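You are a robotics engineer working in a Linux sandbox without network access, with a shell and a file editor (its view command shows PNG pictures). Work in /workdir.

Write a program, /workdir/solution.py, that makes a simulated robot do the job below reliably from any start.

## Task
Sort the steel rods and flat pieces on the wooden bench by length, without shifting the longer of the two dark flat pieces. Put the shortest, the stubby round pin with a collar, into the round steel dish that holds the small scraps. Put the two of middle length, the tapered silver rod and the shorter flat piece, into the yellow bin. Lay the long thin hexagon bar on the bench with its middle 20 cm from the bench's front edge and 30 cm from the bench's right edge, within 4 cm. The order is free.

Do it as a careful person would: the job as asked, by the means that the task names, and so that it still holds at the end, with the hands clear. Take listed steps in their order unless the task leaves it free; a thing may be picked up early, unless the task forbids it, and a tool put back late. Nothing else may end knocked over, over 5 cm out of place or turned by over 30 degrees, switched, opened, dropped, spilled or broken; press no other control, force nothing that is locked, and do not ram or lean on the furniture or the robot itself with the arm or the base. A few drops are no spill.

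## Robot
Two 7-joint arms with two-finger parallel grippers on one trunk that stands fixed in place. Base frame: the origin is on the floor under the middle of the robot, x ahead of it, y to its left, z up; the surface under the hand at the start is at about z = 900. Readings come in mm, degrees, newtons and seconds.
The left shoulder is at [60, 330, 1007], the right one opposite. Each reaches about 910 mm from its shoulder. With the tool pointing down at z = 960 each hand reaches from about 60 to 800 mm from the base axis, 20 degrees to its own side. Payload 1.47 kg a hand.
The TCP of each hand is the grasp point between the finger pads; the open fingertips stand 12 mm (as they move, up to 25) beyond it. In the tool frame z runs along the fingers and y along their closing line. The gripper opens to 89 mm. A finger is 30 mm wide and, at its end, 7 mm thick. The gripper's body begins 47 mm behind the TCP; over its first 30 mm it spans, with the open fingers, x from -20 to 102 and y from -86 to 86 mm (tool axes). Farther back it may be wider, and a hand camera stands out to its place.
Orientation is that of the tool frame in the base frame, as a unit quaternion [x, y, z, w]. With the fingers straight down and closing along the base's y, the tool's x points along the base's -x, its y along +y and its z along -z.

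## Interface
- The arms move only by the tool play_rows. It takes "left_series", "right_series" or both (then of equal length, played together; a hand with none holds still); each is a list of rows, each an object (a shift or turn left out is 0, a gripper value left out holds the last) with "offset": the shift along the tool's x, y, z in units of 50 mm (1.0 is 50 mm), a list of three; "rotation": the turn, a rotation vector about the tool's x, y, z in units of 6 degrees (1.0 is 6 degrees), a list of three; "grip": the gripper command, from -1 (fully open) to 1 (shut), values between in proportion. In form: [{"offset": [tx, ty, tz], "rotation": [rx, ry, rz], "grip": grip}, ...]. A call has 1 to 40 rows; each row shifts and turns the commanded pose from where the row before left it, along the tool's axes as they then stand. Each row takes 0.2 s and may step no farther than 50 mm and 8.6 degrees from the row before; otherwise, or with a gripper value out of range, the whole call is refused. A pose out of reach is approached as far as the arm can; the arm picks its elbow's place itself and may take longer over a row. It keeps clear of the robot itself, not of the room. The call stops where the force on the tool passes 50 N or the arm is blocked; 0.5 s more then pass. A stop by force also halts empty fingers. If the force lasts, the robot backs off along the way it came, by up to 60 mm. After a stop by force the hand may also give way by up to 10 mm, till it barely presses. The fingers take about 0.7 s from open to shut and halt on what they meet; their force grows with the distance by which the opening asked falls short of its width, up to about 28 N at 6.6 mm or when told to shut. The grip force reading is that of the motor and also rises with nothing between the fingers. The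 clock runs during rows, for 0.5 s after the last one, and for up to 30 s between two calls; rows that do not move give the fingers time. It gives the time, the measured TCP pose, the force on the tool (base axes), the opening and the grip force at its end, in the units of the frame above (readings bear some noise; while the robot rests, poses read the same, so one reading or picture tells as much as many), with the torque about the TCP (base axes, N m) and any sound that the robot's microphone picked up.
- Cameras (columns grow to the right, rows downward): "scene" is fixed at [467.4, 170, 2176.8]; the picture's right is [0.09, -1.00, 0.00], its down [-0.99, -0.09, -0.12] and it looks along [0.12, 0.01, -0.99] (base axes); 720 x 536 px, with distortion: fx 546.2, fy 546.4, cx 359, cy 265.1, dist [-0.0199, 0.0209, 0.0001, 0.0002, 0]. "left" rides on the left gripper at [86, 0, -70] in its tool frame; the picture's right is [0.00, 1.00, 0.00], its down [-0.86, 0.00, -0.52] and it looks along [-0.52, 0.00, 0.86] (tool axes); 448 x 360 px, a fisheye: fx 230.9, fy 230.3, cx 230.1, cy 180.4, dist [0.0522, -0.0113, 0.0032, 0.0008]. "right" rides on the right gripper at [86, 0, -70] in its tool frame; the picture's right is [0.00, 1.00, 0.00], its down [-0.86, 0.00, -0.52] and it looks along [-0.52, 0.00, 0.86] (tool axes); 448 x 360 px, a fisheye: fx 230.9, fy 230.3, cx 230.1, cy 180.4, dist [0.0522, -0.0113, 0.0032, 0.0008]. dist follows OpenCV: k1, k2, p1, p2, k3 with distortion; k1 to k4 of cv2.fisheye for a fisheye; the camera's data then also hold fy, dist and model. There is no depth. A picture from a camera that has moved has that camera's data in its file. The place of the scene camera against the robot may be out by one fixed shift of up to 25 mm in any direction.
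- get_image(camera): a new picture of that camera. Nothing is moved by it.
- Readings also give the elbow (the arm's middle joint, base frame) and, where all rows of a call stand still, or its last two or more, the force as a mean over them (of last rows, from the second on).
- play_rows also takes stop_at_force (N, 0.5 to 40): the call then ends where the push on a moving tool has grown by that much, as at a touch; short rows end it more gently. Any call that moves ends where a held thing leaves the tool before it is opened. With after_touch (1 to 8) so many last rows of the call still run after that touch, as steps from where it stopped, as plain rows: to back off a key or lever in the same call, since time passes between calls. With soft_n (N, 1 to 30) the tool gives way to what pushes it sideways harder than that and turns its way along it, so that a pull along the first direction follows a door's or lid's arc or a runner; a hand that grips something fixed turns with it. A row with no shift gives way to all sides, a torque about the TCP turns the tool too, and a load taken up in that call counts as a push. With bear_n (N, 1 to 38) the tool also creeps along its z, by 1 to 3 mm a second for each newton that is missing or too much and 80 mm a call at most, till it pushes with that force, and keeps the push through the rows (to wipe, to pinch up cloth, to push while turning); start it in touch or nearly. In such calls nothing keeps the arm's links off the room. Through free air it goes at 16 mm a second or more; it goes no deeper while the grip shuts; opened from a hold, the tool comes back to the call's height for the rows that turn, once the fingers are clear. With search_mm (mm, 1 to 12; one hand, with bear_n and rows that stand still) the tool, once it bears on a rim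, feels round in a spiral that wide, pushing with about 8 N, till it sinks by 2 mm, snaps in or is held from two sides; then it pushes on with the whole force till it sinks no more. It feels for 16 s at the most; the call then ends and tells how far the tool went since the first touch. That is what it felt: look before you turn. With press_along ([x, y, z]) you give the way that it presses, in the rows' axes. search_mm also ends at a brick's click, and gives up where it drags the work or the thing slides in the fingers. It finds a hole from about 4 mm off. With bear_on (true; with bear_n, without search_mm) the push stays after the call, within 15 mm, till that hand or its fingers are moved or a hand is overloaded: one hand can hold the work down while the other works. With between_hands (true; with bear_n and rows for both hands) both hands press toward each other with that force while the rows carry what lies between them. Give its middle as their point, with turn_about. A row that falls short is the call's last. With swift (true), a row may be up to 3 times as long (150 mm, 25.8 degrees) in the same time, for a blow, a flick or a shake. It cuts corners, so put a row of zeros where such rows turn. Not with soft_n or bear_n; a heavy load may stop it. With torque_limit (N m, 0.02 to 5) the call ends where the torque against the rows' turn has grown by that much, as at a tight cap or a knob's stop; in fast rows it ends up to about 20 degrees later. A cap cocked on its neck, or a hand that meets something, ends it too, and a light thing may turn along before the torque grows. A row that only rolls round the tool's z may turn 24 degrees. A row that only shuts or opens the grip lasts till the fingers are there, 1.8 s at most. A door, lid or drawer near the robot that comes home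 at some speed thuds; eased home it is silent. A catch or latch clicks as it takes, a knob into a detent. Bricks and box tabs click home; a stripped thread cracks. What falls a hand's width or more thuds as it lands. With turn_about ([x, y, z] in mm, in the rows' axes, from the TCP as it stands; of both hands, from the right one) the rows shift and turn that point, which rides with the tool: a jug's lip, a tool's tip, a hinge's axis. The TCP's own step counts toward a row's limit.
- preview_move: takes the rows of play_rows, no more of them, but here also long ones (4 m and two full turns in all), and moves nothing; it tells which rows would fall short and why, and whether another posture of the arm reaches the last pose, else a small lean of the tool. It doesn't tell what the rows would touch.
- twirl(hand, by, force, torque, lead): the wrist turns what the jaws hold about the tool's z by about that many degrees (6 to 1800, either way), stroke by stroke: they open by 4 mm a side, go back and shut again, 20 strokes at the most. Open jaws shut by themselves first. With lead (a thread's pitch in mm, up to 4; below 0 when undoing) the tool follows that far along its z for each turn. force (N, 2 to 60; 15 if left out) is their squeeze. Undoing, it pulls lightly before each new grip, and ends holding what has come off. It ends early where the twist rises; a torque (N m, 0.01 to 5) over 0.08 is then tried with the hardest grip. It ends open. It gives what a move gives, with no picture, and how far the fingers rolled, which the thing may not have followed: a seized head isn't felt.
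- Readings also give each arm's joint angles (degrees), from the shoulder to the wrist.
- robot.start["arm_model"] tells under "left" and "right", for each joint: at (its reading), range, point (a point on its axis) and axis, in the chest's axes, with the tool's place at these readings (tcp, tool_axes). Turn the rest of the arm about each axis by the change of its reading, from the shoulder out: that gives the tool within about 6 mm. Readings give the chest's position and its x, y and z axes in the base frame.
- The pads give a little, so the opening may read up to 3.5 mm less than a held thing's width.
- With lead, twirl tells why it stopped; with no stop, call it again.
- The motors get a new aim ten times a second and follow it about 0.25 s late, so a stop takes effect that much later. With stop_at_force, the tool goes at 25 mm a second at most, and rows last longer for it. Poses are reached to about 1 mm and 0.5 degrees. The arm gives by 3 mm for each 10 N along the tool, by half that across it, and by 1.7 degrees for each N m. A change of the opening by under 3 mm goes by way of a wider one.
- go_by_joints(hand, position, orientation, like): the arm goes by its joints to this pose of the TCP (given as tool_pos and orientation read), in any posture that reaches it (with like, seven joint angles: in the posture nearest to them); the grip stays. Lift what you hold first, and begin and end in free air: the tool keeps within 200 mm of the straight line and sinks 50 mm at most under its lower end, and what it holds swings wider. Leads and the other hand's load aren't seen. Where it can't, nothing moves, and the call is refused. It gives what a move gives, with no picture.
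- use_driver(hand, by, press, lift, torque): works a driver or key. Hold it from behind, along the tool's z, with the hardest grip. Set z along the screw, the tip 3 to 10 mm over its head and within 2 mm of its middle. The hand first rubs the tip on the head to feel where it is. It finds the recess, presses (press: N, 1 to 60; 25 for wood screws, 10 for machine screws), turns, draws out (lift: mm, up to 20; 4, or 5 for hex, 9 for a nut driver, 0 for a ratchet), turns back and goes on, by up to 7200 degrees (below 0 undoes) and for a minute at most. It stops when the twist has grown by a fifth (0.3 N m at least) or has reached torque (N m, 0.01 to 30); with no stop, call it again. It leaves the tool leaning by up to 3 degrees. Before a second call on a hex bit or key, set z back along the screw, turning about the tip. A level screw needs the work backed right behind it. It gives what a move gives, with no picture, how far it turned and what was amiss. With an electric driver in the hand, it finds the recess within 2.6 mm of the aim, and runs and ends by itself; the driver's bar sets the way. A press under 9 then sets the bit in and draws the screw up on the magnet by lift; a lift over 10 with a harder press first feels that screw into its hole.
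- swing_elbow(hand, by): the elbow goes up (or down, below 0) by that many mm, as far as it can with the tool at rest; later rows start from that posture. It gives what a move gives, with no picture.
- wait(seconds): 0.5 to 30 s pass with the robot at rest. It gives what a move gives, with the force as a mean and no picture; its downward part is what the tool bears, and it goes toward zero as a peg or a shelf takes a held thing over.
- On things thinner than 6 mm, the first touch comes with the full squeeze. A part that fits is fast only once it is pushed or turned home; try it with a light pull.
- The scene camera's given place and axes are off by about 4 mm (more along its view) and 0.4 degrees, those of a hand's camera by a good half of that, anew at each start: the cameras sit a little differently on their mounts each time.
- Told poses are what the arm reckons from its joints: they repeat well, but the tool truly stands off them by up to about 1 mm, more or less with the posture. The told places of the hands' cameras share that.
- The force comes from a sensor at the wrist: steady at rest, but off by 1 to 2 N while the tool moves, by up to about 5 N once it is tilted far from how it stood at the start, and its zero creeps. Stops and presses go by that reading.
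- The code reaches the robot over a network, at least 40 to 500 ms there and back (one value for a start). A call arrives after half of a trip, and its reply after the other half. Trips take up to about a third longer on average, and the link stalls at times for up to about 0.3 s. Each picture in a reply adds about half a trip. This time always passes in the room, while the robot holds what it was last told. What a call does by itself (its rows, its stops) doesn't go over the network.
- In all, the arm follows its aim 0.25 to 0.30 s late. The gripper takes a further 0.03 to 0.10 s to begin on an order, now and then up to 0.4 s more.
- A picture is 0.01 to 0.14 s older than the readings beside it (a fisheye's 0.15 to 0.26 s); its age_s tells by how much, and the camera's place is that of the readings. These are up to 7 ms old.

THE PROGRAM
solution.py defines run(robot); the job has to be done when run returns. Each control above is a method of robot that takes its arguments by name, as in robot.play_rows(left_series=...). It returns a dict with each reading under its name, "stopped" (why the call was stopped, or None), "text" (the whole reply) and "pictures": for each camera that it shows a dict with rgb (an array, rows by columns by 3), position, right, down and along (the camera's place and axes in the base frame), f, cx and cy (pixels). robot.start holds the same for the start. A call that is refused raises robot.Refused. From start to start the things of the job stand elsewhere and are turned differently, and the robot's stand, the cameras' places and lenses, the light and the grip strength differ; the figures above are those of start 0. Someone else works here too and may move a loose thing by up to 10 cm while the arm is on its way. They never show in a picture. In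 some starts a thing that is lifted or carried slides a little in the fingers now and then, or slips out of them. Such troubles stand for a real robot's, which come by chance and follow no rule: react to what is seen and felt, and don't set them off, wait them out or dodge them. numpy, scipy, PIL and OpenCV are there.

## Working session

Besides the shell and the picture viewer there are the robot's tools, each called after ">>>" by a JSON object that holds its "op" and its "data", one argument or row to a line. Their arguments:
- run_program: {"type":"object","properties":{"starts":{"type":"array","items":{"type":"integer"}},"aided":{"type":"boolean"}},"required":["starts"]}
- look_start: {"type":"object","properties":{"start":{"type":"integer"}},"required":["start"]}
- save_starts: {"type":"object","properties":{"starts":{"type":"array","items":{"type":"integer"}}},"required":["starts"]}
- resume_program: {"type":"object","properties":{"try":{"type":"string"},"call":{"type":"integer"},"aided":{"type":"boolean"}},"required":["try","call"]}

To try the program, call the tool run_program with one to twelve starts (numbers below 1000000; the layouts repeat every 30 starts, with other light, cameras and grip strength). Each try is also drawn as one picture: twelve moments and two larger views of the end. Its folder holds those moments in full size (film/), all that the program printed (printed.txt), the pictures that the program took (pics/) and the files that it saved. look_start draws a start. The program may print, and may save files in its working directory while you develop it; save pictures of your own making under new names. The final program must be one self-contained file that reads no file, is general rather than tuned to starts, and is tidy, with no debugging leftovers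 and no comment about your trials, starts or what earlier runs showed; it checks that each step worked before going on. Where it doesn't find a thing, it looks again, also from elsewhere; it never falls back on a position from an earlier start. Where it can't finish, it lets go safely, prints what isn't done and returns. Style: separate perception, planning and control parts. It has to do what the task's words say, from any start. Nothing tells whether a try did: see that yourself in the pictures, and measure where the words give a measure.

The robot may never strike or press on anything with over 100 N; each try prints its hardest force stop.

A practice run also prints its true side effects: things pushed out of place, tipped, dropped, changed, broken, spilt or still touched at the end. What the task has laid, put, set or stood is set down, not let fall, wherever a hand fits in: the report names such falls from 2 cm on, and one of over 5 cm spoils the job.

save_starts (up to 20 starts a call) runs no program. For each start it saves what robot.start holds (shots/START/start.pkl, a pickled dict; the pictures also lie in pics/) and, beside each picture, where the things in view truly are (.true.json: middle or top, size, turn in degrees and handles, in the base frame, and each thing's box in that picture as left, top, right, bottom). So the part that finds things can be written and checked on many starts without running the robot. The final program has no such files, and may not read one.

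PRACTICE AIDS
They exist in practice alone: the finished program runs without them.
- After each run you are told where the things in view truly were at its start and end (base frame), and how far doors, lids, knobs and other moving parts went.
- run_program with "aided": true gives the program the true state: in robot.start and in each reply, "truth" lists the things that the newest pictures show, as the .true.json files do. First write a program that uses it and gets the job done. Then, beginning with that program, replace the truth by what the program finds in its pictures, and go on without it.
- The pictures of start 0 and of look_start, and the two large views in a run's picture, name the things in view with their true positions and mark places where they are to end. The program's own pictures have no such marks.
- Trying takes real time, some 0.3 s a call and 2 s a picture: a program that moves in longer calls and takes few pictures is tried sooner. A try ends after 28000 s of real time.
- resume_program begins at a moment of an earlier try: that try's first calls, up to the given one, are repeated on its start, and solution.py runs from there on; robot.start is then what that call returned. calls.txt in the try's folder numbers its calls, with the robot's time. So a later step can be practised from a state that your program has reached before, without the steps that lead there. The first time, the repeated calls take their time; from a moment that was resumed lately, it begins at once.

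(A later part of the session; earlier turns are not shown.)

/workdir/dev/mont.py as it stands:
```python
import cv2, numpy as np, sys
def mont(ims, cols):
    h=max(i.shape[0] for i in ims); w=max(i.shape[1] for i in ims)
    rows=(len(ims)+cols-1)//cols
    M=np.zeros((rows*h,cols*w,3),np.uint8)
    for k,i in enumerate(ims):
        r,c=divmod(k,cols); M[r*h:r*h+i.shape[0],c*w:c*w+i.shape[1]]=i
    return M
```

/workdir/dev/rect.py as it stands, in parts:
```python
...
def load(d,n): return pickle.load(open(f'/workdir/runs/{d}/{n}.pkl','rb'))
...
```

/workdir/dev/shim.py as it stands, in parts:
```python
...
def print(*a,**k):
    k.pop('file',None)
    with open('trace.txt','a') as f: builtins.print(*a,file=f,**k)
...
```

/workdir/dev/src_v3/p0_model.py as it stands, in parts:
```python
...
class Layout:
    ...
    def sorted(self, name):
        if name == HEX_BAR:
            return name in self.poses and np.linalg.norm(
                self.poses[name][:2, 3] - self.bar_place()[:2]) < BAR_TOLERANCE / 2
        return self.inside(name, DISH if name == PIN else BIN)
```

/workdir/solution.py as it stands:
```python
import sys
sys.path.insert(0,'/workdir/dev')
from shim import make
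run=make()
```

View /workdir/v/fit.png

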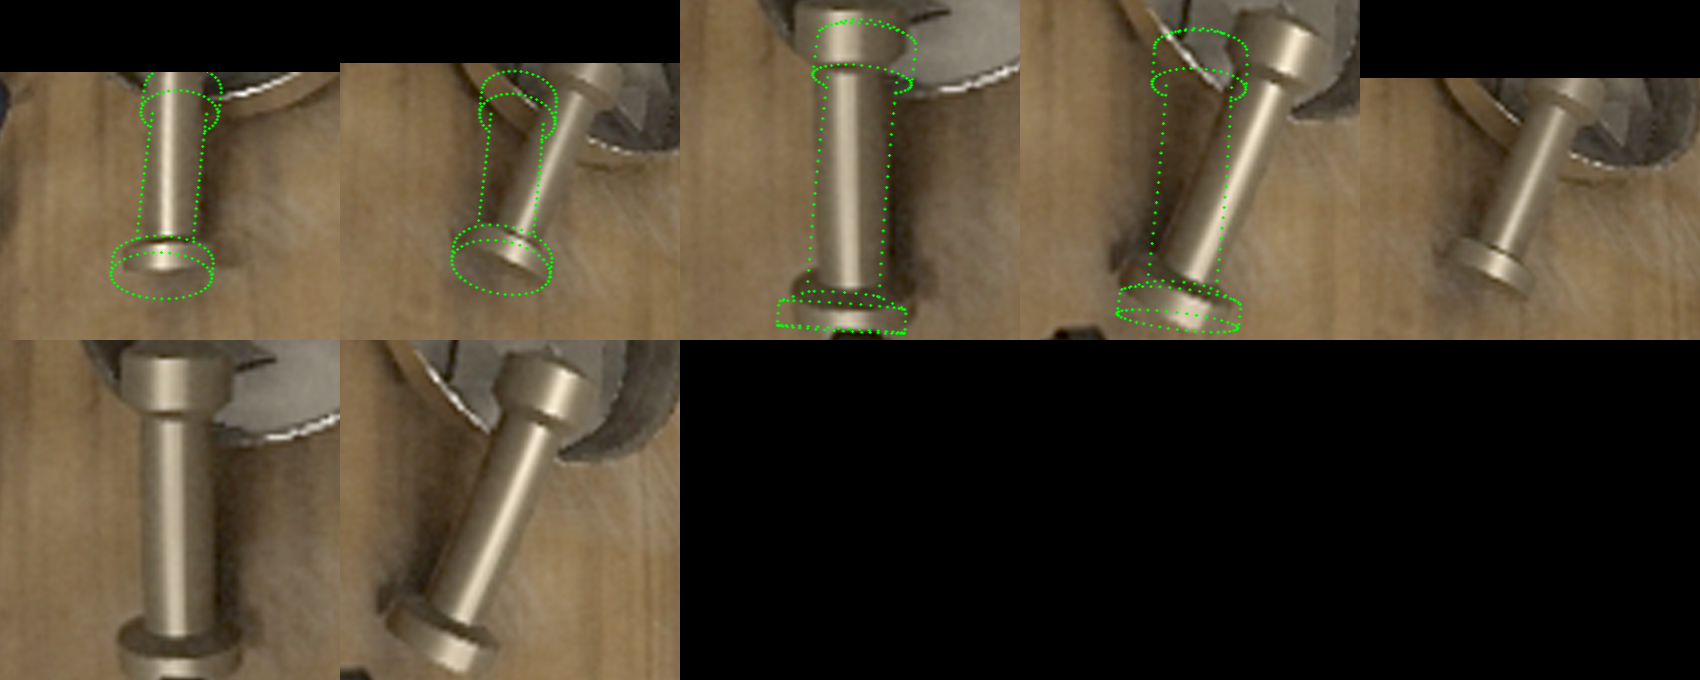

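```bash
cd /workdir; cat > dev/calls.py <<'E'
"""calls.py RUN: lists pictures of an unlogged run with call numbers, times and camera places."""
import sys,json,glob,os
r=sys.argv[1]; calls=[l.split() for l in open(f'/workdir/runs/{r}/calls.txt')]
pics=sorted((p for p in glob.glob(f'/workdir/runs/{r}/pics/*.json') if not os.path.basename(p).startswith('000')),key=lambda p:int(os.path.basename(p).split('_')[0]))
k=0; between=''
for c in calls:
    if c[3]=='get_image':
        j=json.load(open(pics[k])); print(c[0],c[1],between,os.path.basename(pics[k])[:-5],[round(x) for x in j['position']]); k+=1; between=''
    else: between+=c[3][0]
E
python dev/calls.py 026_start63 | awk '$3 ~ /p|w/ {print}' ; echo; python dev/calls.py 026_start70 | awk '$3 ~ /p|w/ {print}'
```

```text
38 67.6 ggggpp 046_right [521, -7, 1113]
40 72.3 p 049_right [554, 31, 1052]
43 75.6 pp 052_right [555, 31, 1092]
49 83.1 pppgp 060_right [576, 159, 1128]
111 187.1 pppwppwpppppwpppppwpppppwpppppwppwpppppwpppppwpppppwpppppwppp 135_right [574, 159, 1128]
120 203.4 pggggggp 145_left [404, -40, 1061]
123 208.5 pp 149_left [406, -42, 996]
126 211.8 pp 152_left [405, -42, 1036]
134 223.8 ppwpggp 161_left [355, 149, 1280]
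155 249.6 gggggp 184_right [353, -150, 1280]
168 266.9 ggp 198_right [415, 245, 1171]
176 300.8 gggpggp 207_left [524, 194, 1061]
178 305.0 p 209_left [525, 193, 996]
181 308.3 pp 213_left [525, 194, 1037]
191 323.9 pppwpgggp 224_left [339, 99, 1279]
206 340.9 ggp 240_left [271, 506, 1169]
227 368.9 pgggp 262_right [325, 435, 1170]
231 395.9 ggp 267_right [456, -90, 1062]
233 399.6 p 269_right [456, -91, 997]
236 402.9 pp 272_right [456, -91, 1038]
238 406.2 p 274_right [415, -363, 1042]
242 411.4 pwp 278_right [414, -363, 1042]
252 424.2 ppwppwppp 289_right [415, -362, 1064]
258 432.6 ggggp 295_left [266, 193, 1042]
260 436.5 p 298_left [270, 193, 976]
263 439.7 pp 301_left [270, 193, 1017]
269 448.6 pppgp 307_left [414, 500, 1123]
279 468.4 pppwpwppp 318_left [416, 499, 1125]
284 473.8 ggpp 323_left [603, 526, 1122]
286 477.7 p 325_left [602, 526, 1057]
289 481.0 pp 328_left [601, 525, 1098]
296 495.3 pppppp 336_left [325, 514, 1206]
301 507.9 ppwp 341_left [325, 511, 1205]
306 521.0 ppwp 347_left [322, 512, 1204]
320 544.9 ppwpppwgwpgpw 362_left [295, 273, 1074]
335 566.5 pwppwpwpppgggp 377_left [355, 149, 1279]
359 596.5 ggggggp 402_right [354, -150, 1281]
380 645.6 gggggpp 425_left [283, 186, 1061]
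382 650.1 p 427_left [285, 184, 996]
385 653.3 pp 430_left [284, 185, 1036]
390 662.9 pppg 435_left [410, 460, 1202]
404 684.9 pppwpwpwpwppp 450_left [437, 452, 1177]
408 690.5 ggp 454_left [340, 99, 1280]
449 756.8 pggg 497_right [316, 397, 1170]
458 772.4 pgggpggg 506_left [356, 148, 1279]
474 789.3 ggp 523_left [262, 476, 1169]
494 830.8 ggp 544_left [262, 476, 1169]
531 899.4 pgggp 582_right [316, 398, 1171]
540 913.6 pgggpggg 591_left [339, 99, 1280]
556 933.2 ggp 608_left [261, 477, 1169]

46 84.0 ggpp 056_left [655, 75, 1112]
48 89.9 p 059_left [706, 78, 1051]
51 93.5 pp 062_left [706, 78, 1091]
58 102.6 pwpggp 071_left [484, 98, 1279]
87 138.4 ggp 105_right [642, 57, 1172]
94 172.7 ggggpp 114_left [734, -48, 1105]
96 177.0 p 116_left [736, -48, 1039]
99 180.7 pp 119_left [736, -48, 1080]
102 186.0 pp 123_left [746, 127, 1097]
107 196.8 ppwp 129_left [746, 128, 1097]
112 207.6 ppwp 135_left [748, 128, 1097]
121 229.8 ppwppppp 145_left [446, 97, 1084]
151 269.7 ppwppwpwpwpwpwpwpwpwpwpppgggp 178_left [465, 198, 1280]
191 351.0 gggggggpp 222_left [446, 94, 1104]
193 355.1 p 224_left [450, 93, 1040]
199 364.1 pgggp 231_left [500, 149, 1279]
238 435.4 gggggggpp 273_left [446, 95, 1104]
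240 440.5 p 275_left [449, 93, 1039]
243 444.2 pp 278_left [449, 93, 1080]
249 457.3 ppppp 285_left [753, 124, 1097]
254 468.0 ppwp 290_left [754, 125, 1098]
259 479.2 ppwp 296_left [755, 126, 1097]
269 502.5 ppwpppppp 307_left [446, 96, 1085]
281 522.1 ppwpwppwppp 319_left [436, 62, 1087]
286 529.3 gggp 325_left [485, 98, 1279]
325 609.0 gggggggpp 366_left [447, 96, 1105]
327 614.4 p 368_left [451, 94, 1041]
336 628.9 ppwpgggp 378_left [465, 198, 1280]
376 714.1 gggggggpp 420_left [453, 98, 1105]
378 719.3 p 422_left [457, 97, 1040]
381 723.1 pp 425_left [457, 97, 1080]
387 734.9 ppppp 431_left [766, 124, 1097]
397 754.6 pppwpwppp 442_left [841, 100, 1100]
402 761.0 pggp 447_left [500, 149, 1280]
413 774.7 gp 458_left [780, 118, 1169]
438 827.3 gggggp 485_left [554, -191, 1061]
440 831.5 p 487_left [556, -191, 995]
448 843.5 ppwpggp 495_left [484, 98, 1279]
485 912.0 gggggp 534_left [563, -192, 1061]
488 917.3 pp 537_left [566, -191, 996]
491 920.8 pp 540_left [566, -192, 1036]
498 936.1 ppgppp 547_left [564, 328, 1202]
513 961.8 pppwppwpwpwppp 563_left [576, 353, 1179]
518 969.3 ggpp 568_left [318, 281, 1042]
520 973.8 p 570_left [319, 280, 977]
523 977.5 pp 573_left [319, 280, 1017]
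528 985.0 pppg 578_left [562, 324, 1122]
538 1004.3 pppwpwppp 588_left [561, 325, 1122]
544 1015.0 ggggp 595_right [606, -241, 1062]
546 1019.1 p 597_right [605, -240, 997]
549 1023.0 pp 600_right [605, -241, 1036]
552 1027.5 pp 603_right [559, -386, 1042]
562 1044.2 ppwppwppp 613_right [558, -386, 1062]
566 1050.0 ggp 617_right [499, -150, 1280]
580 1070.2 ggggp 632_left [500, 148, 1280]
```

View /workdir/runs/026_start63/film.png

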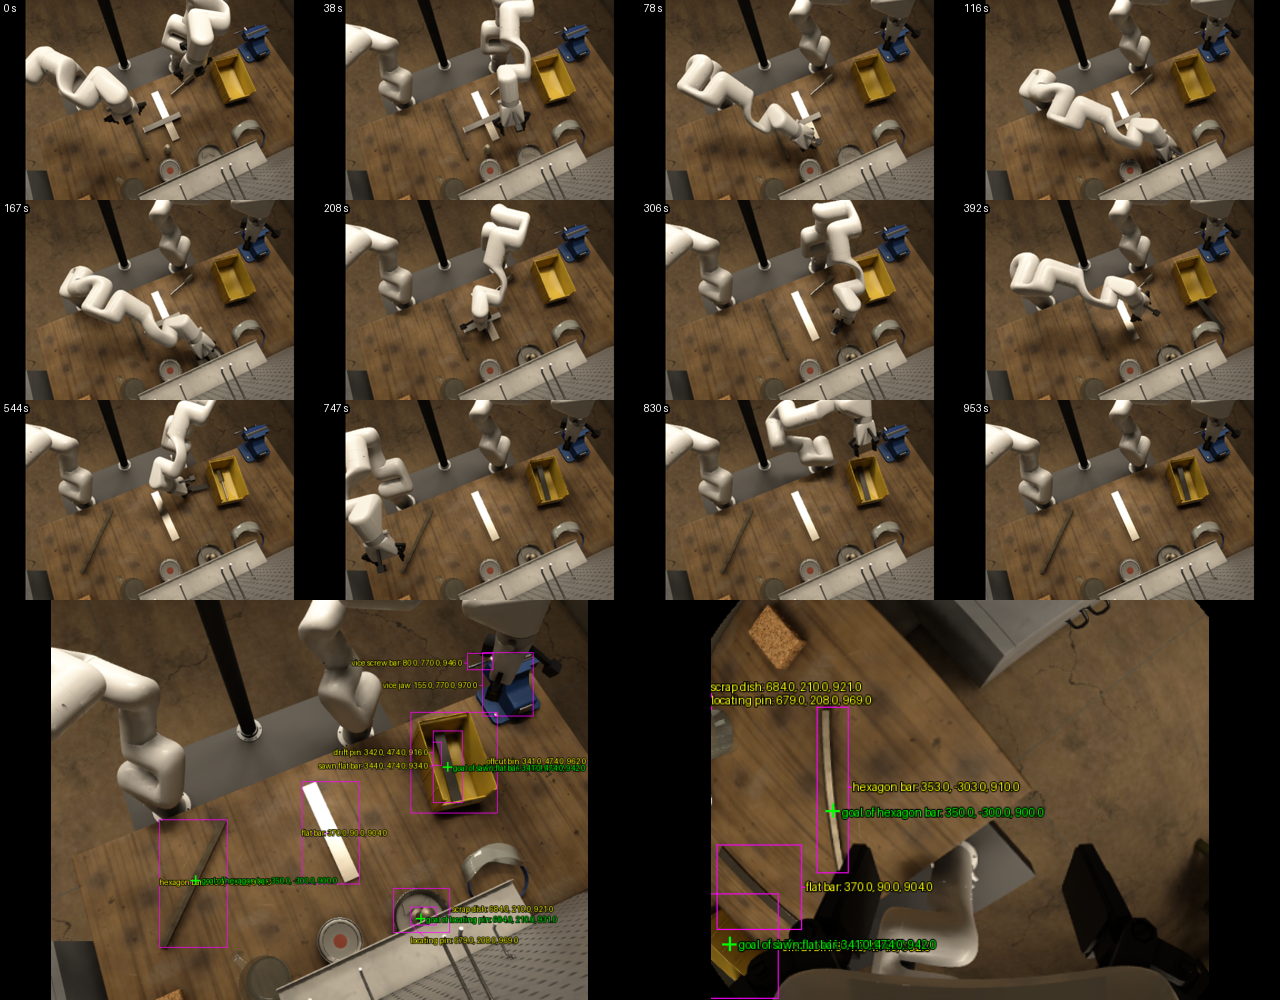

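```bash
cd /workdir; cat > dev/pm.py <<'E'
import sys; sys.path.insert(0,'/workdir/dev')
from mont import mont; import cv2,glob
ims=[]
for n in sys.argv[2:]:
    p=glob.glob(f'/workdir/runs/{sys.argv[1]}/pics/{int(n):03d}_*.png')[0]; im=cv2.imread(p); cv2.putText(im,n,(5,350),0,0.7,(0,255,0),2); ims.append(im)
cv2.imwrite('/workdir/v/m.png',mont(ims,4))
E
python dev/pm.py 026_start63 307 318 323 325 328 336 341 347 362 425 435 450; cp v/m.png v/m63.png; python dev/pm.py 026_start70 114 116 119 123 129 135 145 278 285 290 431 442; cp v/m.png v/m70.png
```

```text
(no output)
```

View /workdir/v/m63.png

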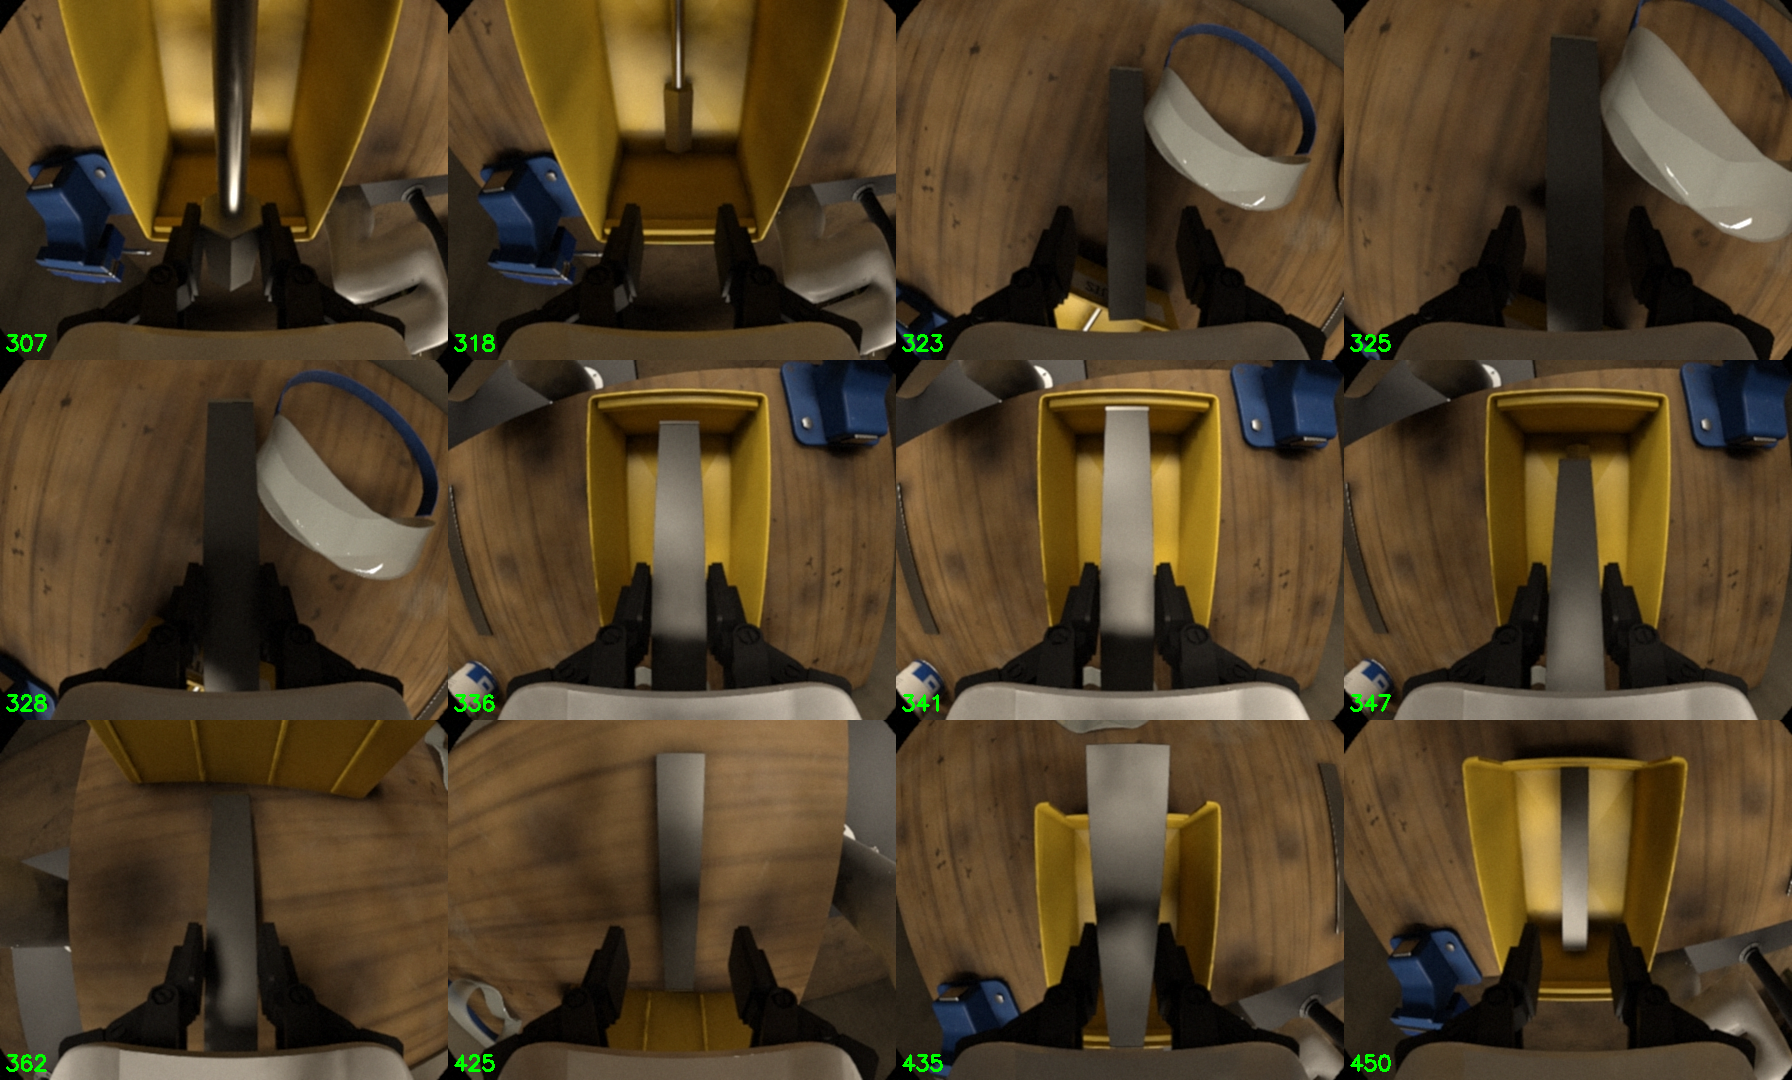

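View /workdir/v/m70.png

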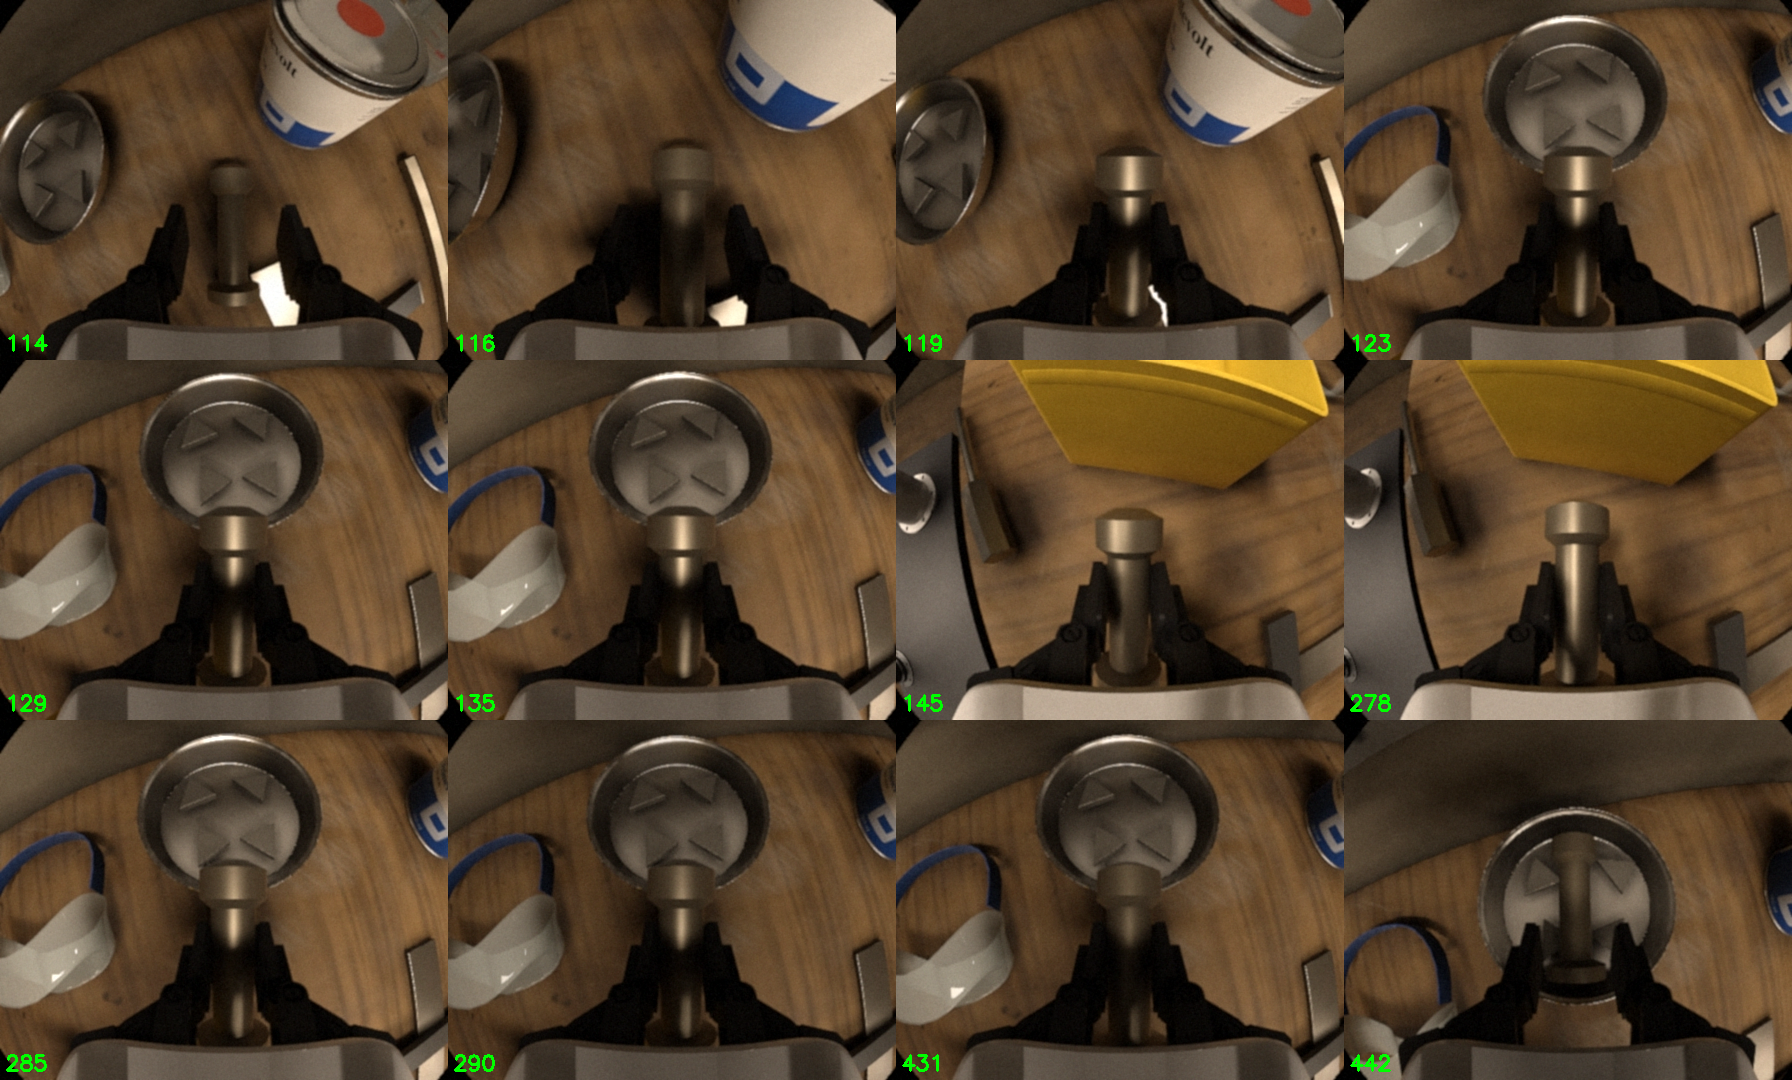

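```bash
cd /workdir; cat > /tmp/peek.py <<'E'
def run(robot):
    s=robot.start
    print(s.get('text','')[:900])
    for cam in ('left','right'):
        r=robot.get_image(camera=cam)
        for t in r.get('truth') or []:
            if t['name'] in ('locating pin','scrap dish','sawn flat bar','offcut bin','drift pin','steel offcut'): print(cam,t['name'],t['centre'],t['yaw'],t['tilt'])
E
cp /tmp/peek.py solution.py; sed -n 100,108p runs/026_start70/calls.txt; sed -n 289,322p runs/026_start63/calls.txt | tr '\n' ';'
```

```text
100 184.6 s play_rows
101 185.8 s play_rows
102 186.0 s get_image
103 187.8 s play_rows
104 192.2 s play_rows
105 193.4 s wait
106 196.3 s play_rows
107 196.8 s get_image
108 198.5 s play_rows
289 481.0 s get_image;290 482.6 s play_rows;291 485.0 s play_rows;292 487.6 s play_rows;293 490.4 s play_rows;294 493.2 s play_rows;295 495.2 s play_rows;296 495.3 s get_image;297 496.2 s play_rows;298 503.0 s play_rows;299 504.1 s wait;300 507.7 s play_rows;301 507.9 s get_image;302 508.9 s play_rows;303 515.9 s play_rows;304 517.0 s wait;305 520.8 s play_rows;306 521.0 s get_image;307 522.0 s play_rows;308 525.6 s play_rows;309 526.7 s wait;310 528.7 s play_rows;311 531.4 s play_rows;312 534.4 s play_rows;313 535.4 s wait;314 536.7 s go_by_joints;315 537.8 s wait;316 540.8 s play_rows;317 541.8 s go_by_joints;318 543.8 s play_rows;319 544.9 s wait;320 544.9 s get_image;321 548.7 s play_rows;322 549.7 s wait;
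```

>>> {"op": "resume_program", "data": {
  "try": "026_start70",
  "call": 105,
  "aided": true
}}

```text
start 70: the program ran to its end; ended at 194 s after 2 calls; force stops 0; side effects: locating pin is still touched; picture: runs/030_start70/film.png
truly, at the start (base frame, mm): locating pin middle [696.0, 79.0, 955.0], turned -128.0 degrees; scrap dish middle [836.0, 103.0, 921.0], turned 83.0 degrees; drift pin middle [327.0, 221.0, 914.0], turned 101.0 degrees; offcut bin middle [532.0, 271.0, 962.0], turned 154.0 degrees; sawn flat bar middle [552.0, -91.0, 912.0], turned -90.0 degrees; hexagon bar middle [520.0, -240.0, 910.0], turned 180.0 degrees; fitting bench top top [625.0, -120.0, 900.0], turned -90.0 degrees; flat bar middle [520.0, -60.0, 904.0], turned 180.0 degrees
truly, at the end (base frame, mm): locating pin middle [801.0, 112.0, 967.0], turned -109.0 degrees; scrap dish middle [838.0, 102.0, 921.0], turned 83.0 degrees; drift pin middle [327.0, 221.0, 914.0], turned 101.0 degrees; offcut bin middle [532.0, 271.0, 962.0], turned 154.0 degrees; sawn flat bar middle [552.0, -91.0, 912.0], turned -90.0 degrees; hexagon bar middle [520.0, -240.0, 910.0], turned 180.0 degrees; fitting bench top top [625.0, -120.0, 900.0], turned -90.0 degrees; flat bar middle [520.0, -60.0, 904.0], turned 180.0 degrees; steel offcut middle [818.0, 130.0, 918.0], turned -67.0 degrees; steel offcut middle [810.0, 78.0, 918.0], turned -137.0 degrees; steel offcut middle [864.0, 123.0, 918.0], turned 153.0 degrees; steel offcut middle [858.0, 76.0, 918.0], turned 83.0 degrees; safety goggles middle [810.0, 300.0, 937.0], turned -90.0 degrees; lid middle [800.0, -160.0, 1019.0], turned 180.0 degrees; tin of primer middle [800.0, -160.0, 958.0], turned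 180.0 degrees
truly, parts that move: vice jaw slides from 0 (shut) to 80 (open) mm: -0 at the start, -0 to -0 on the way, -0 at the end; vice screw bar turns from 0 (shut) to 200 (open) degrees: -0 at the start, -0 to -0 on the way, -0 at the end
t: 193.4
left_tool_pos: [799.3, 113.2, 985.0]
left_orientation: [0.936, -0.134, 0.322, 0.046]
left_ft_force: [-0.9, 0.6, -4.3]
left_mean force: [-1.05, 0.35, -4.4]
left_torque: [-0.06, -0.1, 0.0]
left_width: 23.6
left_grip_force: 21.6
left_joint angles: [15.2, 36.4, 1.5, 79.3, -1.8, 26.3, 1.1]
left_elbow: [268.0, 272.2, 1212.1]
right_tool_pos: [271.6, -560.3, 1219.9]
right_orientation: [0.936, -0.34, 0.081, 0.03]
right_ft_force: [0.1, 0.0, 0.2]
right_mean force: [0.12, 0.09, 0.29]
right_torque: [-0.01, 0.01, -0.01]
right_width: 88.8
right_grip_force: 0.0
right_joint angles: [-46.6, -32.5, -1.1, 106.8, 0.6, 95.9, -7.6]
right_elbow: [-19.0, -247.9, 1282.1]
chest position: [0.1, -0.2, 1007.0]
chest axes: [[1.0, 0.0, -0.0001], [0.0, 1.0, 0.0], [0.0001, 0.0, 1.0]]
left locating pin [801.0, 112.0, 967.0] -109.0 77
left scrap dish [838.0, 102.0, 921.0] 83.0 0
left drift pin [327.0, 221.0, 914.0] 101.0 0
left offcut bin [532.0, 271.0, 962.0] 154.0 0
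left sawn flat bar [552.0, -91.0, 912.0] -90.0 4
left steel offcut [818.0, 130.0, 918.0] -67.0 0
left steel offcut [810.0, 78.0, 918.0] -137.0 0
left steel offcut [864.0, 123.0, 918.0] 153.0 0
left steel offcut [858.0, 76.0, 918.0] 83.0 0
right locating pin [801.0, 112.0, 967.0] -109.0 77
right scrap dish [838.0, 102.0, 921.0] 83.0 0
right drift pin [327.0, 221.0, 914.0] 101.0 0
right offcut bin [532.0, 271.0, 962.0] 154.0 0
right sawn flat bar [552.0, -91.0, 912.0] -90.0 4
right steel offcut [818.0, 130.0, 918.0] -67.0 0
right steel offcut [810.0, 78.0, 918.0] -137.0 0
right steel offcut [864.0, 123.0, 918.0] 153.0 0
right steel offcut [858.0, 76.0, 918.0] 83.0 0
```

>>> {"op": "resume_program", "data": {
  "try": "026_start63",
  "call": 299,
  "aided": true
}}

```text
start 63: the program ran to its end; ended at 504 s after 2 calls; force stops 0; side effects: burr bar is still touched; picture: runs/031_start63/film.png
truly, at the start (base frame, mm): locating pin middle [549.0, 25.0, 955.0], turned -20.0 degrees; scrap dish middle [684.0, 210.0, 921.0], turned 81.0 degrees; drift pin middle [246.0, 254.0, 914.0], turned -71.0 degrees; offcut bin middle [343.0, 510.0, 962.0], turned 83.0 degrees; sawn flat bar middle [403.0, 59.0, 912.0], turned -90.0 degrees; hexagon bar middle [370.0, -90.0, 910.0], turned 180.0 degrees; fitting bench top top [475.0, 30.0, 900.0], turned -90.0 degrees; flat bar middle [370.0, 90.0, 904.0], turned 180.0 degrees; lid middle [650.0, -10.0, 1019.0], turned 180.0 degrees; tin of primer middle [650.0, -10.0, 958.0], turned 180.0 degrees; water jug middle [650.0, -210.0, 972.0], turned -150.0 degrees
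truly, at the end (base frame, mm): locating pin middle [679.0, 208.0, 969.0], turned -39.0 degrees; scrap dish middle [684.0, 210.0, 921.0], turned 81.0 degrees; drift pin middle [353.0, 511.0, 918.0], turned -8.0 degrees; offcut bin middle [353.0, 511.0, 962.0], turned 82.0 degrees; sawn flat bar middle [350.0, 508.0, 948.0], turned 172.0 degrees; hexagon bar middle [353.0, -303.0, 910.0], turned 135.0 degrees; fitting bench top top [475.0, 30.0, 900.0], turned -90.0 degrees; flat bar middle [370.0, 90.0, 904.0], turned 180.0 degrees; safety goggles middle [665.0, 440.0, 937.0], turned -97.0 degrees; vice jaw middle [155.0, 770.0, 970.0], slid to -0.0 (shut 0.0, open 80.0); steel offcut middle [663.0, 241.0, 918.0], turned -71.0 degrees; vice screw bar middle [80.0, 770.0, 946.0], turned to -0.0 degrees (shut 0.0, open 200.0); steel offcut middle [652.0, 186.0, 918.0], turned -132.0 degrees
truly, parts that move: vice jaw slides from 0 (shut) to 80 (open) mm: -0 at the start, -0 to -0 on the way, -0 at the end; vice screw bar turns from 0 (shut) to 200 (open) degrees: -0 at the start, -0 to -0 on the way, -0 at the end
t: 504.1
left_tool_pos: [376.1, 504.3, 974.1]
left_orientation: [0.065, 0.95, 0.021, -0.306]
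left_ft_force: [-0.5, 0.4, -3.8]
left_mean force: [-0.44, 0.42, -3.62]
left_torque: [-0.13, -0.44, 0.06]
left_width: 30.0
left_grip_force: 27.6
left_joint angles: [-22.5, 5.0, 4.4, 110.8, -15.3, 96.9, 156.7]
left_elbow: [133.0, 356.2, 1294.0]
right_tool_pos: [269.9, -560.0, 1219.9]
right_orientation: [0.936, -0.341, 0.083, 0.03]
right_ft_force: [-1.0, -0.9, 0.2]
right_mean force: [-0.98, -0.71, 0.36]
right_torque: [0.13, -0.14, 0.04]
right_width: 42.3
right_grip_force: 0.1
right_joint angles: [-46.8, -32.8, -1.3, 107.0, 0.8, 95.9, -7.7]
right_elbow: [-19.0, -247.0, 1282.0]
chest position: [0.3, 0.1, 1007.0]
chest axes: [[1.0, 0.0, -0.0001], [0.0, 1.0, -0.0001], [0.0001, 0.0001, 1.0]]
left locating pin [679.0, 208.0, 969.0] -39.0 0
left scrap dish [684.0, 210.0, 921.0] 81.0 0
left drift pin [353.0, 511.0, 918.0] -8.0 0
left offcut bin [353.0, 511.0, 962.0] 82.0 0
left sawn flat bar [350.0, 508.0, 948.0] 172.0 7
left steel offcut [663.0, 241.0, 918.0] -71.0 0
left steel offcut [652.0, 186.0, 918.0] -132.0 0
left steel offcut [712.0, 229.0, 918.0] 151.0 0
right locating pin [679.0, 208.0, 969.0] -39.0 0
right scrap dish [684.0, 210.0, 921.0] 81.0 0
right drift pin [353.0, 511.0, 918.0] -8.0 0
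right offcut bin [353.0, 511.0, 962.0] 82.0 0
right sawn flat bar [350.0, 508.0, 948.0] 172.0 7
right steel offcut [663.0, 241.0, 918.0] -71.0 0
right steel offcut [652.0, 186.0, 918.0] -132.0 0
```

```bash
cd /workdir; cp /tmp/solution_v3.py solution.py; cat dev/offline.py dev/ov.py dev/ev.sh dev/evround.py dev/margins.py dev/drops.py dev/landed.py
```

```text
import sys,time; sys.path.insert(0,'/workdir/dev')
from geo import start; from tab import truth
def load_src(*parts):
    g={}
    for p in parts: exec(compile(open(f'/workdir/src/{p}.py').read(),p+'.py','exec'),g)
    return g
NAMES={'locating pin':'collared pin','drift pin':'tapered rod','sawn flat bar':'shorter flat piece','hexagon bar':'hexagon bar','flat bar':'longer flat piece','offcut bin':'yellow bin','scrap dish':'scrap dish'}
def true_pose(g,t):
    import numpy as np
    sh,tu,Z,Y=g['shift'],g['turn'],g['Z'],g['Y']; c=np.array(t['centre'],float); n=t['name']
    if n=='locating pin':
        if t['tilt']<30: return sh(c-55*Z)
        return sh(c)@tu(Z,t['yaw'])@tu(Y,t['tilt'])@sh(-55*Z)
    if n=='scrap dish': return sh([c[0],c[1],900])
    if n=='offcut bin': return sh([c[0],c[1],900])@tu(Z,t['yaw']-90)
    return sh(c)@tu(Z,t['yaw'])@tu(Y,t['tilt'] if n=='sawn flat bar' else 0)
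def true_clutter(g,corner):
    import numpy as np
    o=corner+(-100,-50,0); X,Y,Zz=np.meshgrid(*[np.arange(n)*10. for n in (80,165,26)],indexing='ij'); X=X-100; Y=Y-50
    D=np.full(X.shape,100.)
    for x,y,r,h in ((500,590,53,121),(510,1050,82,76),(500,390,65,145),(40,1370,110,130)):
        D=np.minimum(D,np.hypot(np.maximum(np.hypot(X-x,Y-y)-r,0),np.maximum(Zz-h,0)))
    return o,10.,D
def true_layout(g,T):
    import numpy as np
    L=g['Layout'](); t=T['fitting bench top']['top']; L.corner=np.array([t[0]-325,t[1]-630,900.])
    for n,m in NAMES.items():
        if n in T: L.poses[m]=true_pose(g,T[n])
    L.clutter=true_clutter(g,L.corner); return L
import sys; sys.path.insert(0,'/workdir/dev')
from data import *
from offline import *
g=load_src('p0_model','p1_perception'); globals().update(g)
np.set_printoptions(suppress=True,precision=1,linewidth=170)
def truths(p): return {NAMES[n]:true_pose(g,t) for n,t in p['truth'].items() if n in NAMES}
def up(p,s=2,gm=1.6): return cv2.resize((255*(bgr(p)/255.)**(1/gm)).astype(np.uint8),None,fx=s,fy=s,interpolation=cv2.INTER_CUBIC)
def draw(im,v,name,pose,s=2,col=(0,255,0)):
    P,_,_=OUTLINES[name].edges(carry(inverse(pose),v.eye[None])[0])
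    for u in (v.pixels(carry(pose,P))+.5)*s-.5:
        if np.abs(u).max()<5000: cv2.circle(im,tuple(int(round(a*8)) for a in u),7,col,-1,cv2.LINE_AA,3)
    return im
def crop(im,v,pose,name,s,m=20):
    u=v.pixels(carry(pose,OUTLINES[name].points))*s; a=np.maximum(u.min(0)-m,0).astype(int); b=(u.max(0)+m).astype(int)
    return im[a[1]:b[1],a[0]:b[0]]
#!/bin/bash
export OMP_NUM_THREADS=1 OPENBLAS_NUM_THREADS=1; w=$1; shift; cd /workdir
python dev/evalp.py $w 0 "$@" > /tmp/o0 2>&1 & python dev/evalp.py $w 1 "$@" > /tmp/o1 2>&1; wait; cat /tmp/o0 /tmp/o1 > /tmp/ev_$w.txt
"""Support of true and false fits of the round pieces under several edge measures."""
import sys,pickle; sys.path.insert(0,'/workdir/dev')
from evalp import *
import inspect,re
src=open('/workdir/src/p1_perception.py').read()
body=src[src.index('class Match:'):src.index('def fit(')]
def use(c,u):
    b=body.replace("- np.minimum(contrast[:, :-8], contrast[:, 8:]), 0, None) / 0.7",f"- {c} * np.minimum(contrast[:, :-8], contrast[:, 8:]), 0, None) / {u}")
    assert b!=body; exec(b,g)
rs=[r for r in runs() if r[:3] in('012','013')]
for r in rs[int(sys.argv[1])::2]:
    lg=log(r); seen=[]
    for i,e in enumerate(lg):
        if e['what']!='survey': continue
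        T={}
        for a in e['views']: T.update(truths(a[0]))
        if PIN not in T: continue
        key=T[PIN][:3,3]
        if any(np.abs(key-o).max()<15 for o in seen): continue
        seen.append(key)
        L=Layout(); S=Sight(L); L.corner=e['corner']; vs=[View(*a) for a in e['views']]; S.mount_errors=e['mount']; S.adjust(vs)
        ch=Chart(vs,L.corner-10,L.corner+(BENCH_DEPTH-8,BENCH_LENGTH,0)); s=f'{r} {i} tilt {np.degrees(np.arccos(T[PIN][2,2])):.0f} z {key[2]:.0f} |'
        for c,u in ((0,1),(0.5,0.8),(1,0.7),(1,0.5)):
            use(c,u); L.poses=dict(e['after'])
            if PIN not in L.poses: continue
            ref=L.poses[PIN]; fits.clear(); S.locate(PIN,ch)
            ms=[m for o,m in fits if m.length>150]
            good=[m for m in ms if np.linalg.norm(mid(PIN,m.pose)-mid(PIN,ref))<7]; bad=[m for m in ms if np.linalg.norm(mid(PIN,m.pose)-mid(PIN,ref))>40 and S.possible(PIN,m.pose)]
            for x in (good,bad):
                m=max(x,key=S.merit,default=None); s+=f' {m.support:.2f}/{m.length:4.0f}' if m else ' ----/----'
            s+=f" e{np.linalg.norm(mid(PIN,L.poses[PIN])-mid(PIN,T[PIN])) if PIN in L.poses else 99:2.0f} |"
        print(s,flush=True)
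import sys,re,numpy as np
from collections import defaultdict
D=defaultdict(list)
for l in open(sys.argv[1]):
    w=l.split()
    if len(w)>3 and w[2]=='survey' and 'true' in w:
        i=w.index('true'); D['survey '+w[3]].append([float(w[i+1]),float(w[i+2]),float(w[i+4]),float(w[i+5])])
    elif len(w)>3 and w[2] in('confirm','wrong'):
        i=[k for k,x in enumerate(w) if x in('True','False')][0]
        if w[2]=='wrong' or float(w[w.index('moved')+1])<5: D[w[2]+' '+w[3]].append([float(w[i+1]),float(w[i+2]),w[i]=='True'])
q=lambda x,p:np.round(np.percentile(x,p),2)
for k in sorted(D):
    a=np.array(D[k])
    if k.startswith('survey'): t=a[a[:,0]>0]; print(k,len(a),'unfound',len(a)-len(t),'true',q(t[:,0],[0,10,50]),'false',q(a[:,2],[50,90,100]))
    elif k.startswith('confirm'): print(k,len(a),'rejected',int((1-a[:,2]).sum()),q(a[:,0],[0,10,50]))
    else: print(k,len(a),'accepted',int(a[:,2].sum()),np.sort(a[a[:,2]>0,0])[-4:])
"""Practice harness: opens the fingers during a carry, to put the recovery into awkward states."""
import numpy as np
from shim import make, both

def dropper(g, rule):
    """rule(job, hand, waypoints, options) -> index of the waypoint at which to open, or None."""
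    H, J = g['Hand'], g['Job']; play = H.play; init = J.__init__; state = {}
    def job_init(s, robot):
        init(s, robot); state['job'] = s
        state['rng'] = np.random.default_rng(int(abs(robot.start['left_tool_pos'][0] * 1000 + float(robot.start['pictures']['left']['rgb'].sum()))) if robot.start.get('pictures', {}).get('left') else 0)
    J.__init__ = job_init
    def dropping(s, waypoints, **options):
        k = rule(state, s, waypoints, options) if s.load is not None else None
        if k is None: return play(s, waypoints, **options)
        waypoints = waypoints[:k + 3]; rows = []
        for i, (a, b) in enumerate(zip([s.aim, *waypoints], waypoints)):
            step = g['inverse'](a) @ b; tw = g['Rotation'].from_matrix(step[:3, :3]).as_rotvec(degrees=True)
            rows.append({'offset': (step[:3, 3] / 50).tolist(), 'rotation': (tw / 6).tolist()})
            if i == k: rows[-1]['grip'] = 1 - 2 * (s.width + 10) / 88.8
        both('HARNESS DROP', s.load.name, (waypoints[min(k, len(waypoints) - 1)] @ s.load.hold)[:3, 3].round())
        key = s.side + '_series'
        s.robot.play_rows(**{key: rows + [{}] * 3})
        return s.arrived(s.robot.play_rows(**{key: [{'grip': 1}]}), waypoints[-1])
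    H.play = dropping

def near_bin(g, repick):
    def rule(state, hand, waypoints, options):
        job, n = state['job'], hand.load.name
        if n in state.setdefault('done', set()) or g['GOALS'][n] != g['BIN']: return None
        limit = state.setdefault(n, state['rng'].uniform(8, 170)); b = job.layout.poses[g['BIN']][:2, 3]
        for k, w in enumerate(waypoints):
            if np.linalg.norm(g['centre_of'](n, w @ hand.load.hold)[:2] - b) < limit + 42 * (n == g['ROD']) * (limit < 50):
                state['done'].add(n)
                if not repick: job.tries[n] = 99
                return k
    return rule

def collect():
    def prepare(g):
        dropper(g, near_bin(g, False)); J = g['Job']; init = J.__init__
        def job_init(s, robot): init(s, robot); s.tries[g['PIN']] = s.tries[g['HEX_BAR']] = 99
        J.__init__ = job_init; J.left_to_do = lambda s: []
    return make(prepare)

def resumed(*fallen, skip=('PIN','HEX_BAR')):
    """Go on from a moment after a drop."""
    def prepare(g):
        J = g['Job']; init = J.__init__; ltd = J.left_to_do
        def job_init(s, robot):
            init(s, robot); s.fallen.update(g[n] for n in fallen)
        J.__init__ = job_init; J.left_to_do = lambda s: [n for n in ltd(s) if n not in [g[k] for k in skip]]
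        sv = J.survey
        def survey(s, variant, focus):
            first = s.layout.corner is None; sv(s, variant, focus)
            if first:
                for n in fallen: s.places.setdefault(g[n], s.layout.poses[g['BIN']][:3, 3])
        J.survey = survey
    return make(prepare)
"""landed.py PREFIX: for each survey after a drop, the closest view of the dropped piece, with my estimate."""
import sys; sys.path.insert(0,'/workdir/dev')
from ov import *
ims=[]
for r in runs():
    if not any(r.startswith(x) for x in sys.argv[1:]): continue
    lg=log(r); last=None
    for i,e in enumerate(lg):
        if e['what']=='in_hand': last=e['args'][0][0]
        elif e['what']=='confirm': last=None
        elif e['what']=='survey' and last:
            n,last=last,None; T={}
            for a in e['views']: T.update(a[0]['truth'])
            t=[t for k,t in T.items() if NAMES.get(k)==n]
            if not t: print(r,i,n,'no truth'); continue
            t=t[0]; c=np.array(t['centre'],float); B=true_pose(g,T['offcut bin'])
            vs=[View(*a) for a in e['views']]; S=Sight(Layout()); S.mount_errors=e['mount']; S.adjust(vs)
            k=int(np.argmin([np.linalg.norm((v.eye-c)[:2]) for v in vs])); v=vs[k]; s=2
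            im=up(e['views'][k][0],s); p=e['after'].get(n)
            if p is not None: draw(im,v,n,p,s,(0,255,0))
            u=(v.pixels(c[None])[0]*s).astype(int)+250; im=cv2.copyMakeBorder(im,250,250,250,250,0)[u[1]-200:u[1]+200,u[0]-200:u[0]+200].copy()
            cv2.putText(im,f'{r} {i} {n[:5]}',(5,15),0,.5,(255,255,255)); ims.append(im)
            print(r,i,n[:7],'in bin frame',local(B,c),'yaw',round(wrapped(t['yaw']-bearing(B[:3,0]))),'tilt',t['tilt'],'MISSING' if p is None else f'err {middle_of(n,p)-c}')
cv2.imwrite('/workdir/v/landed.png',mont(ims,4))
```

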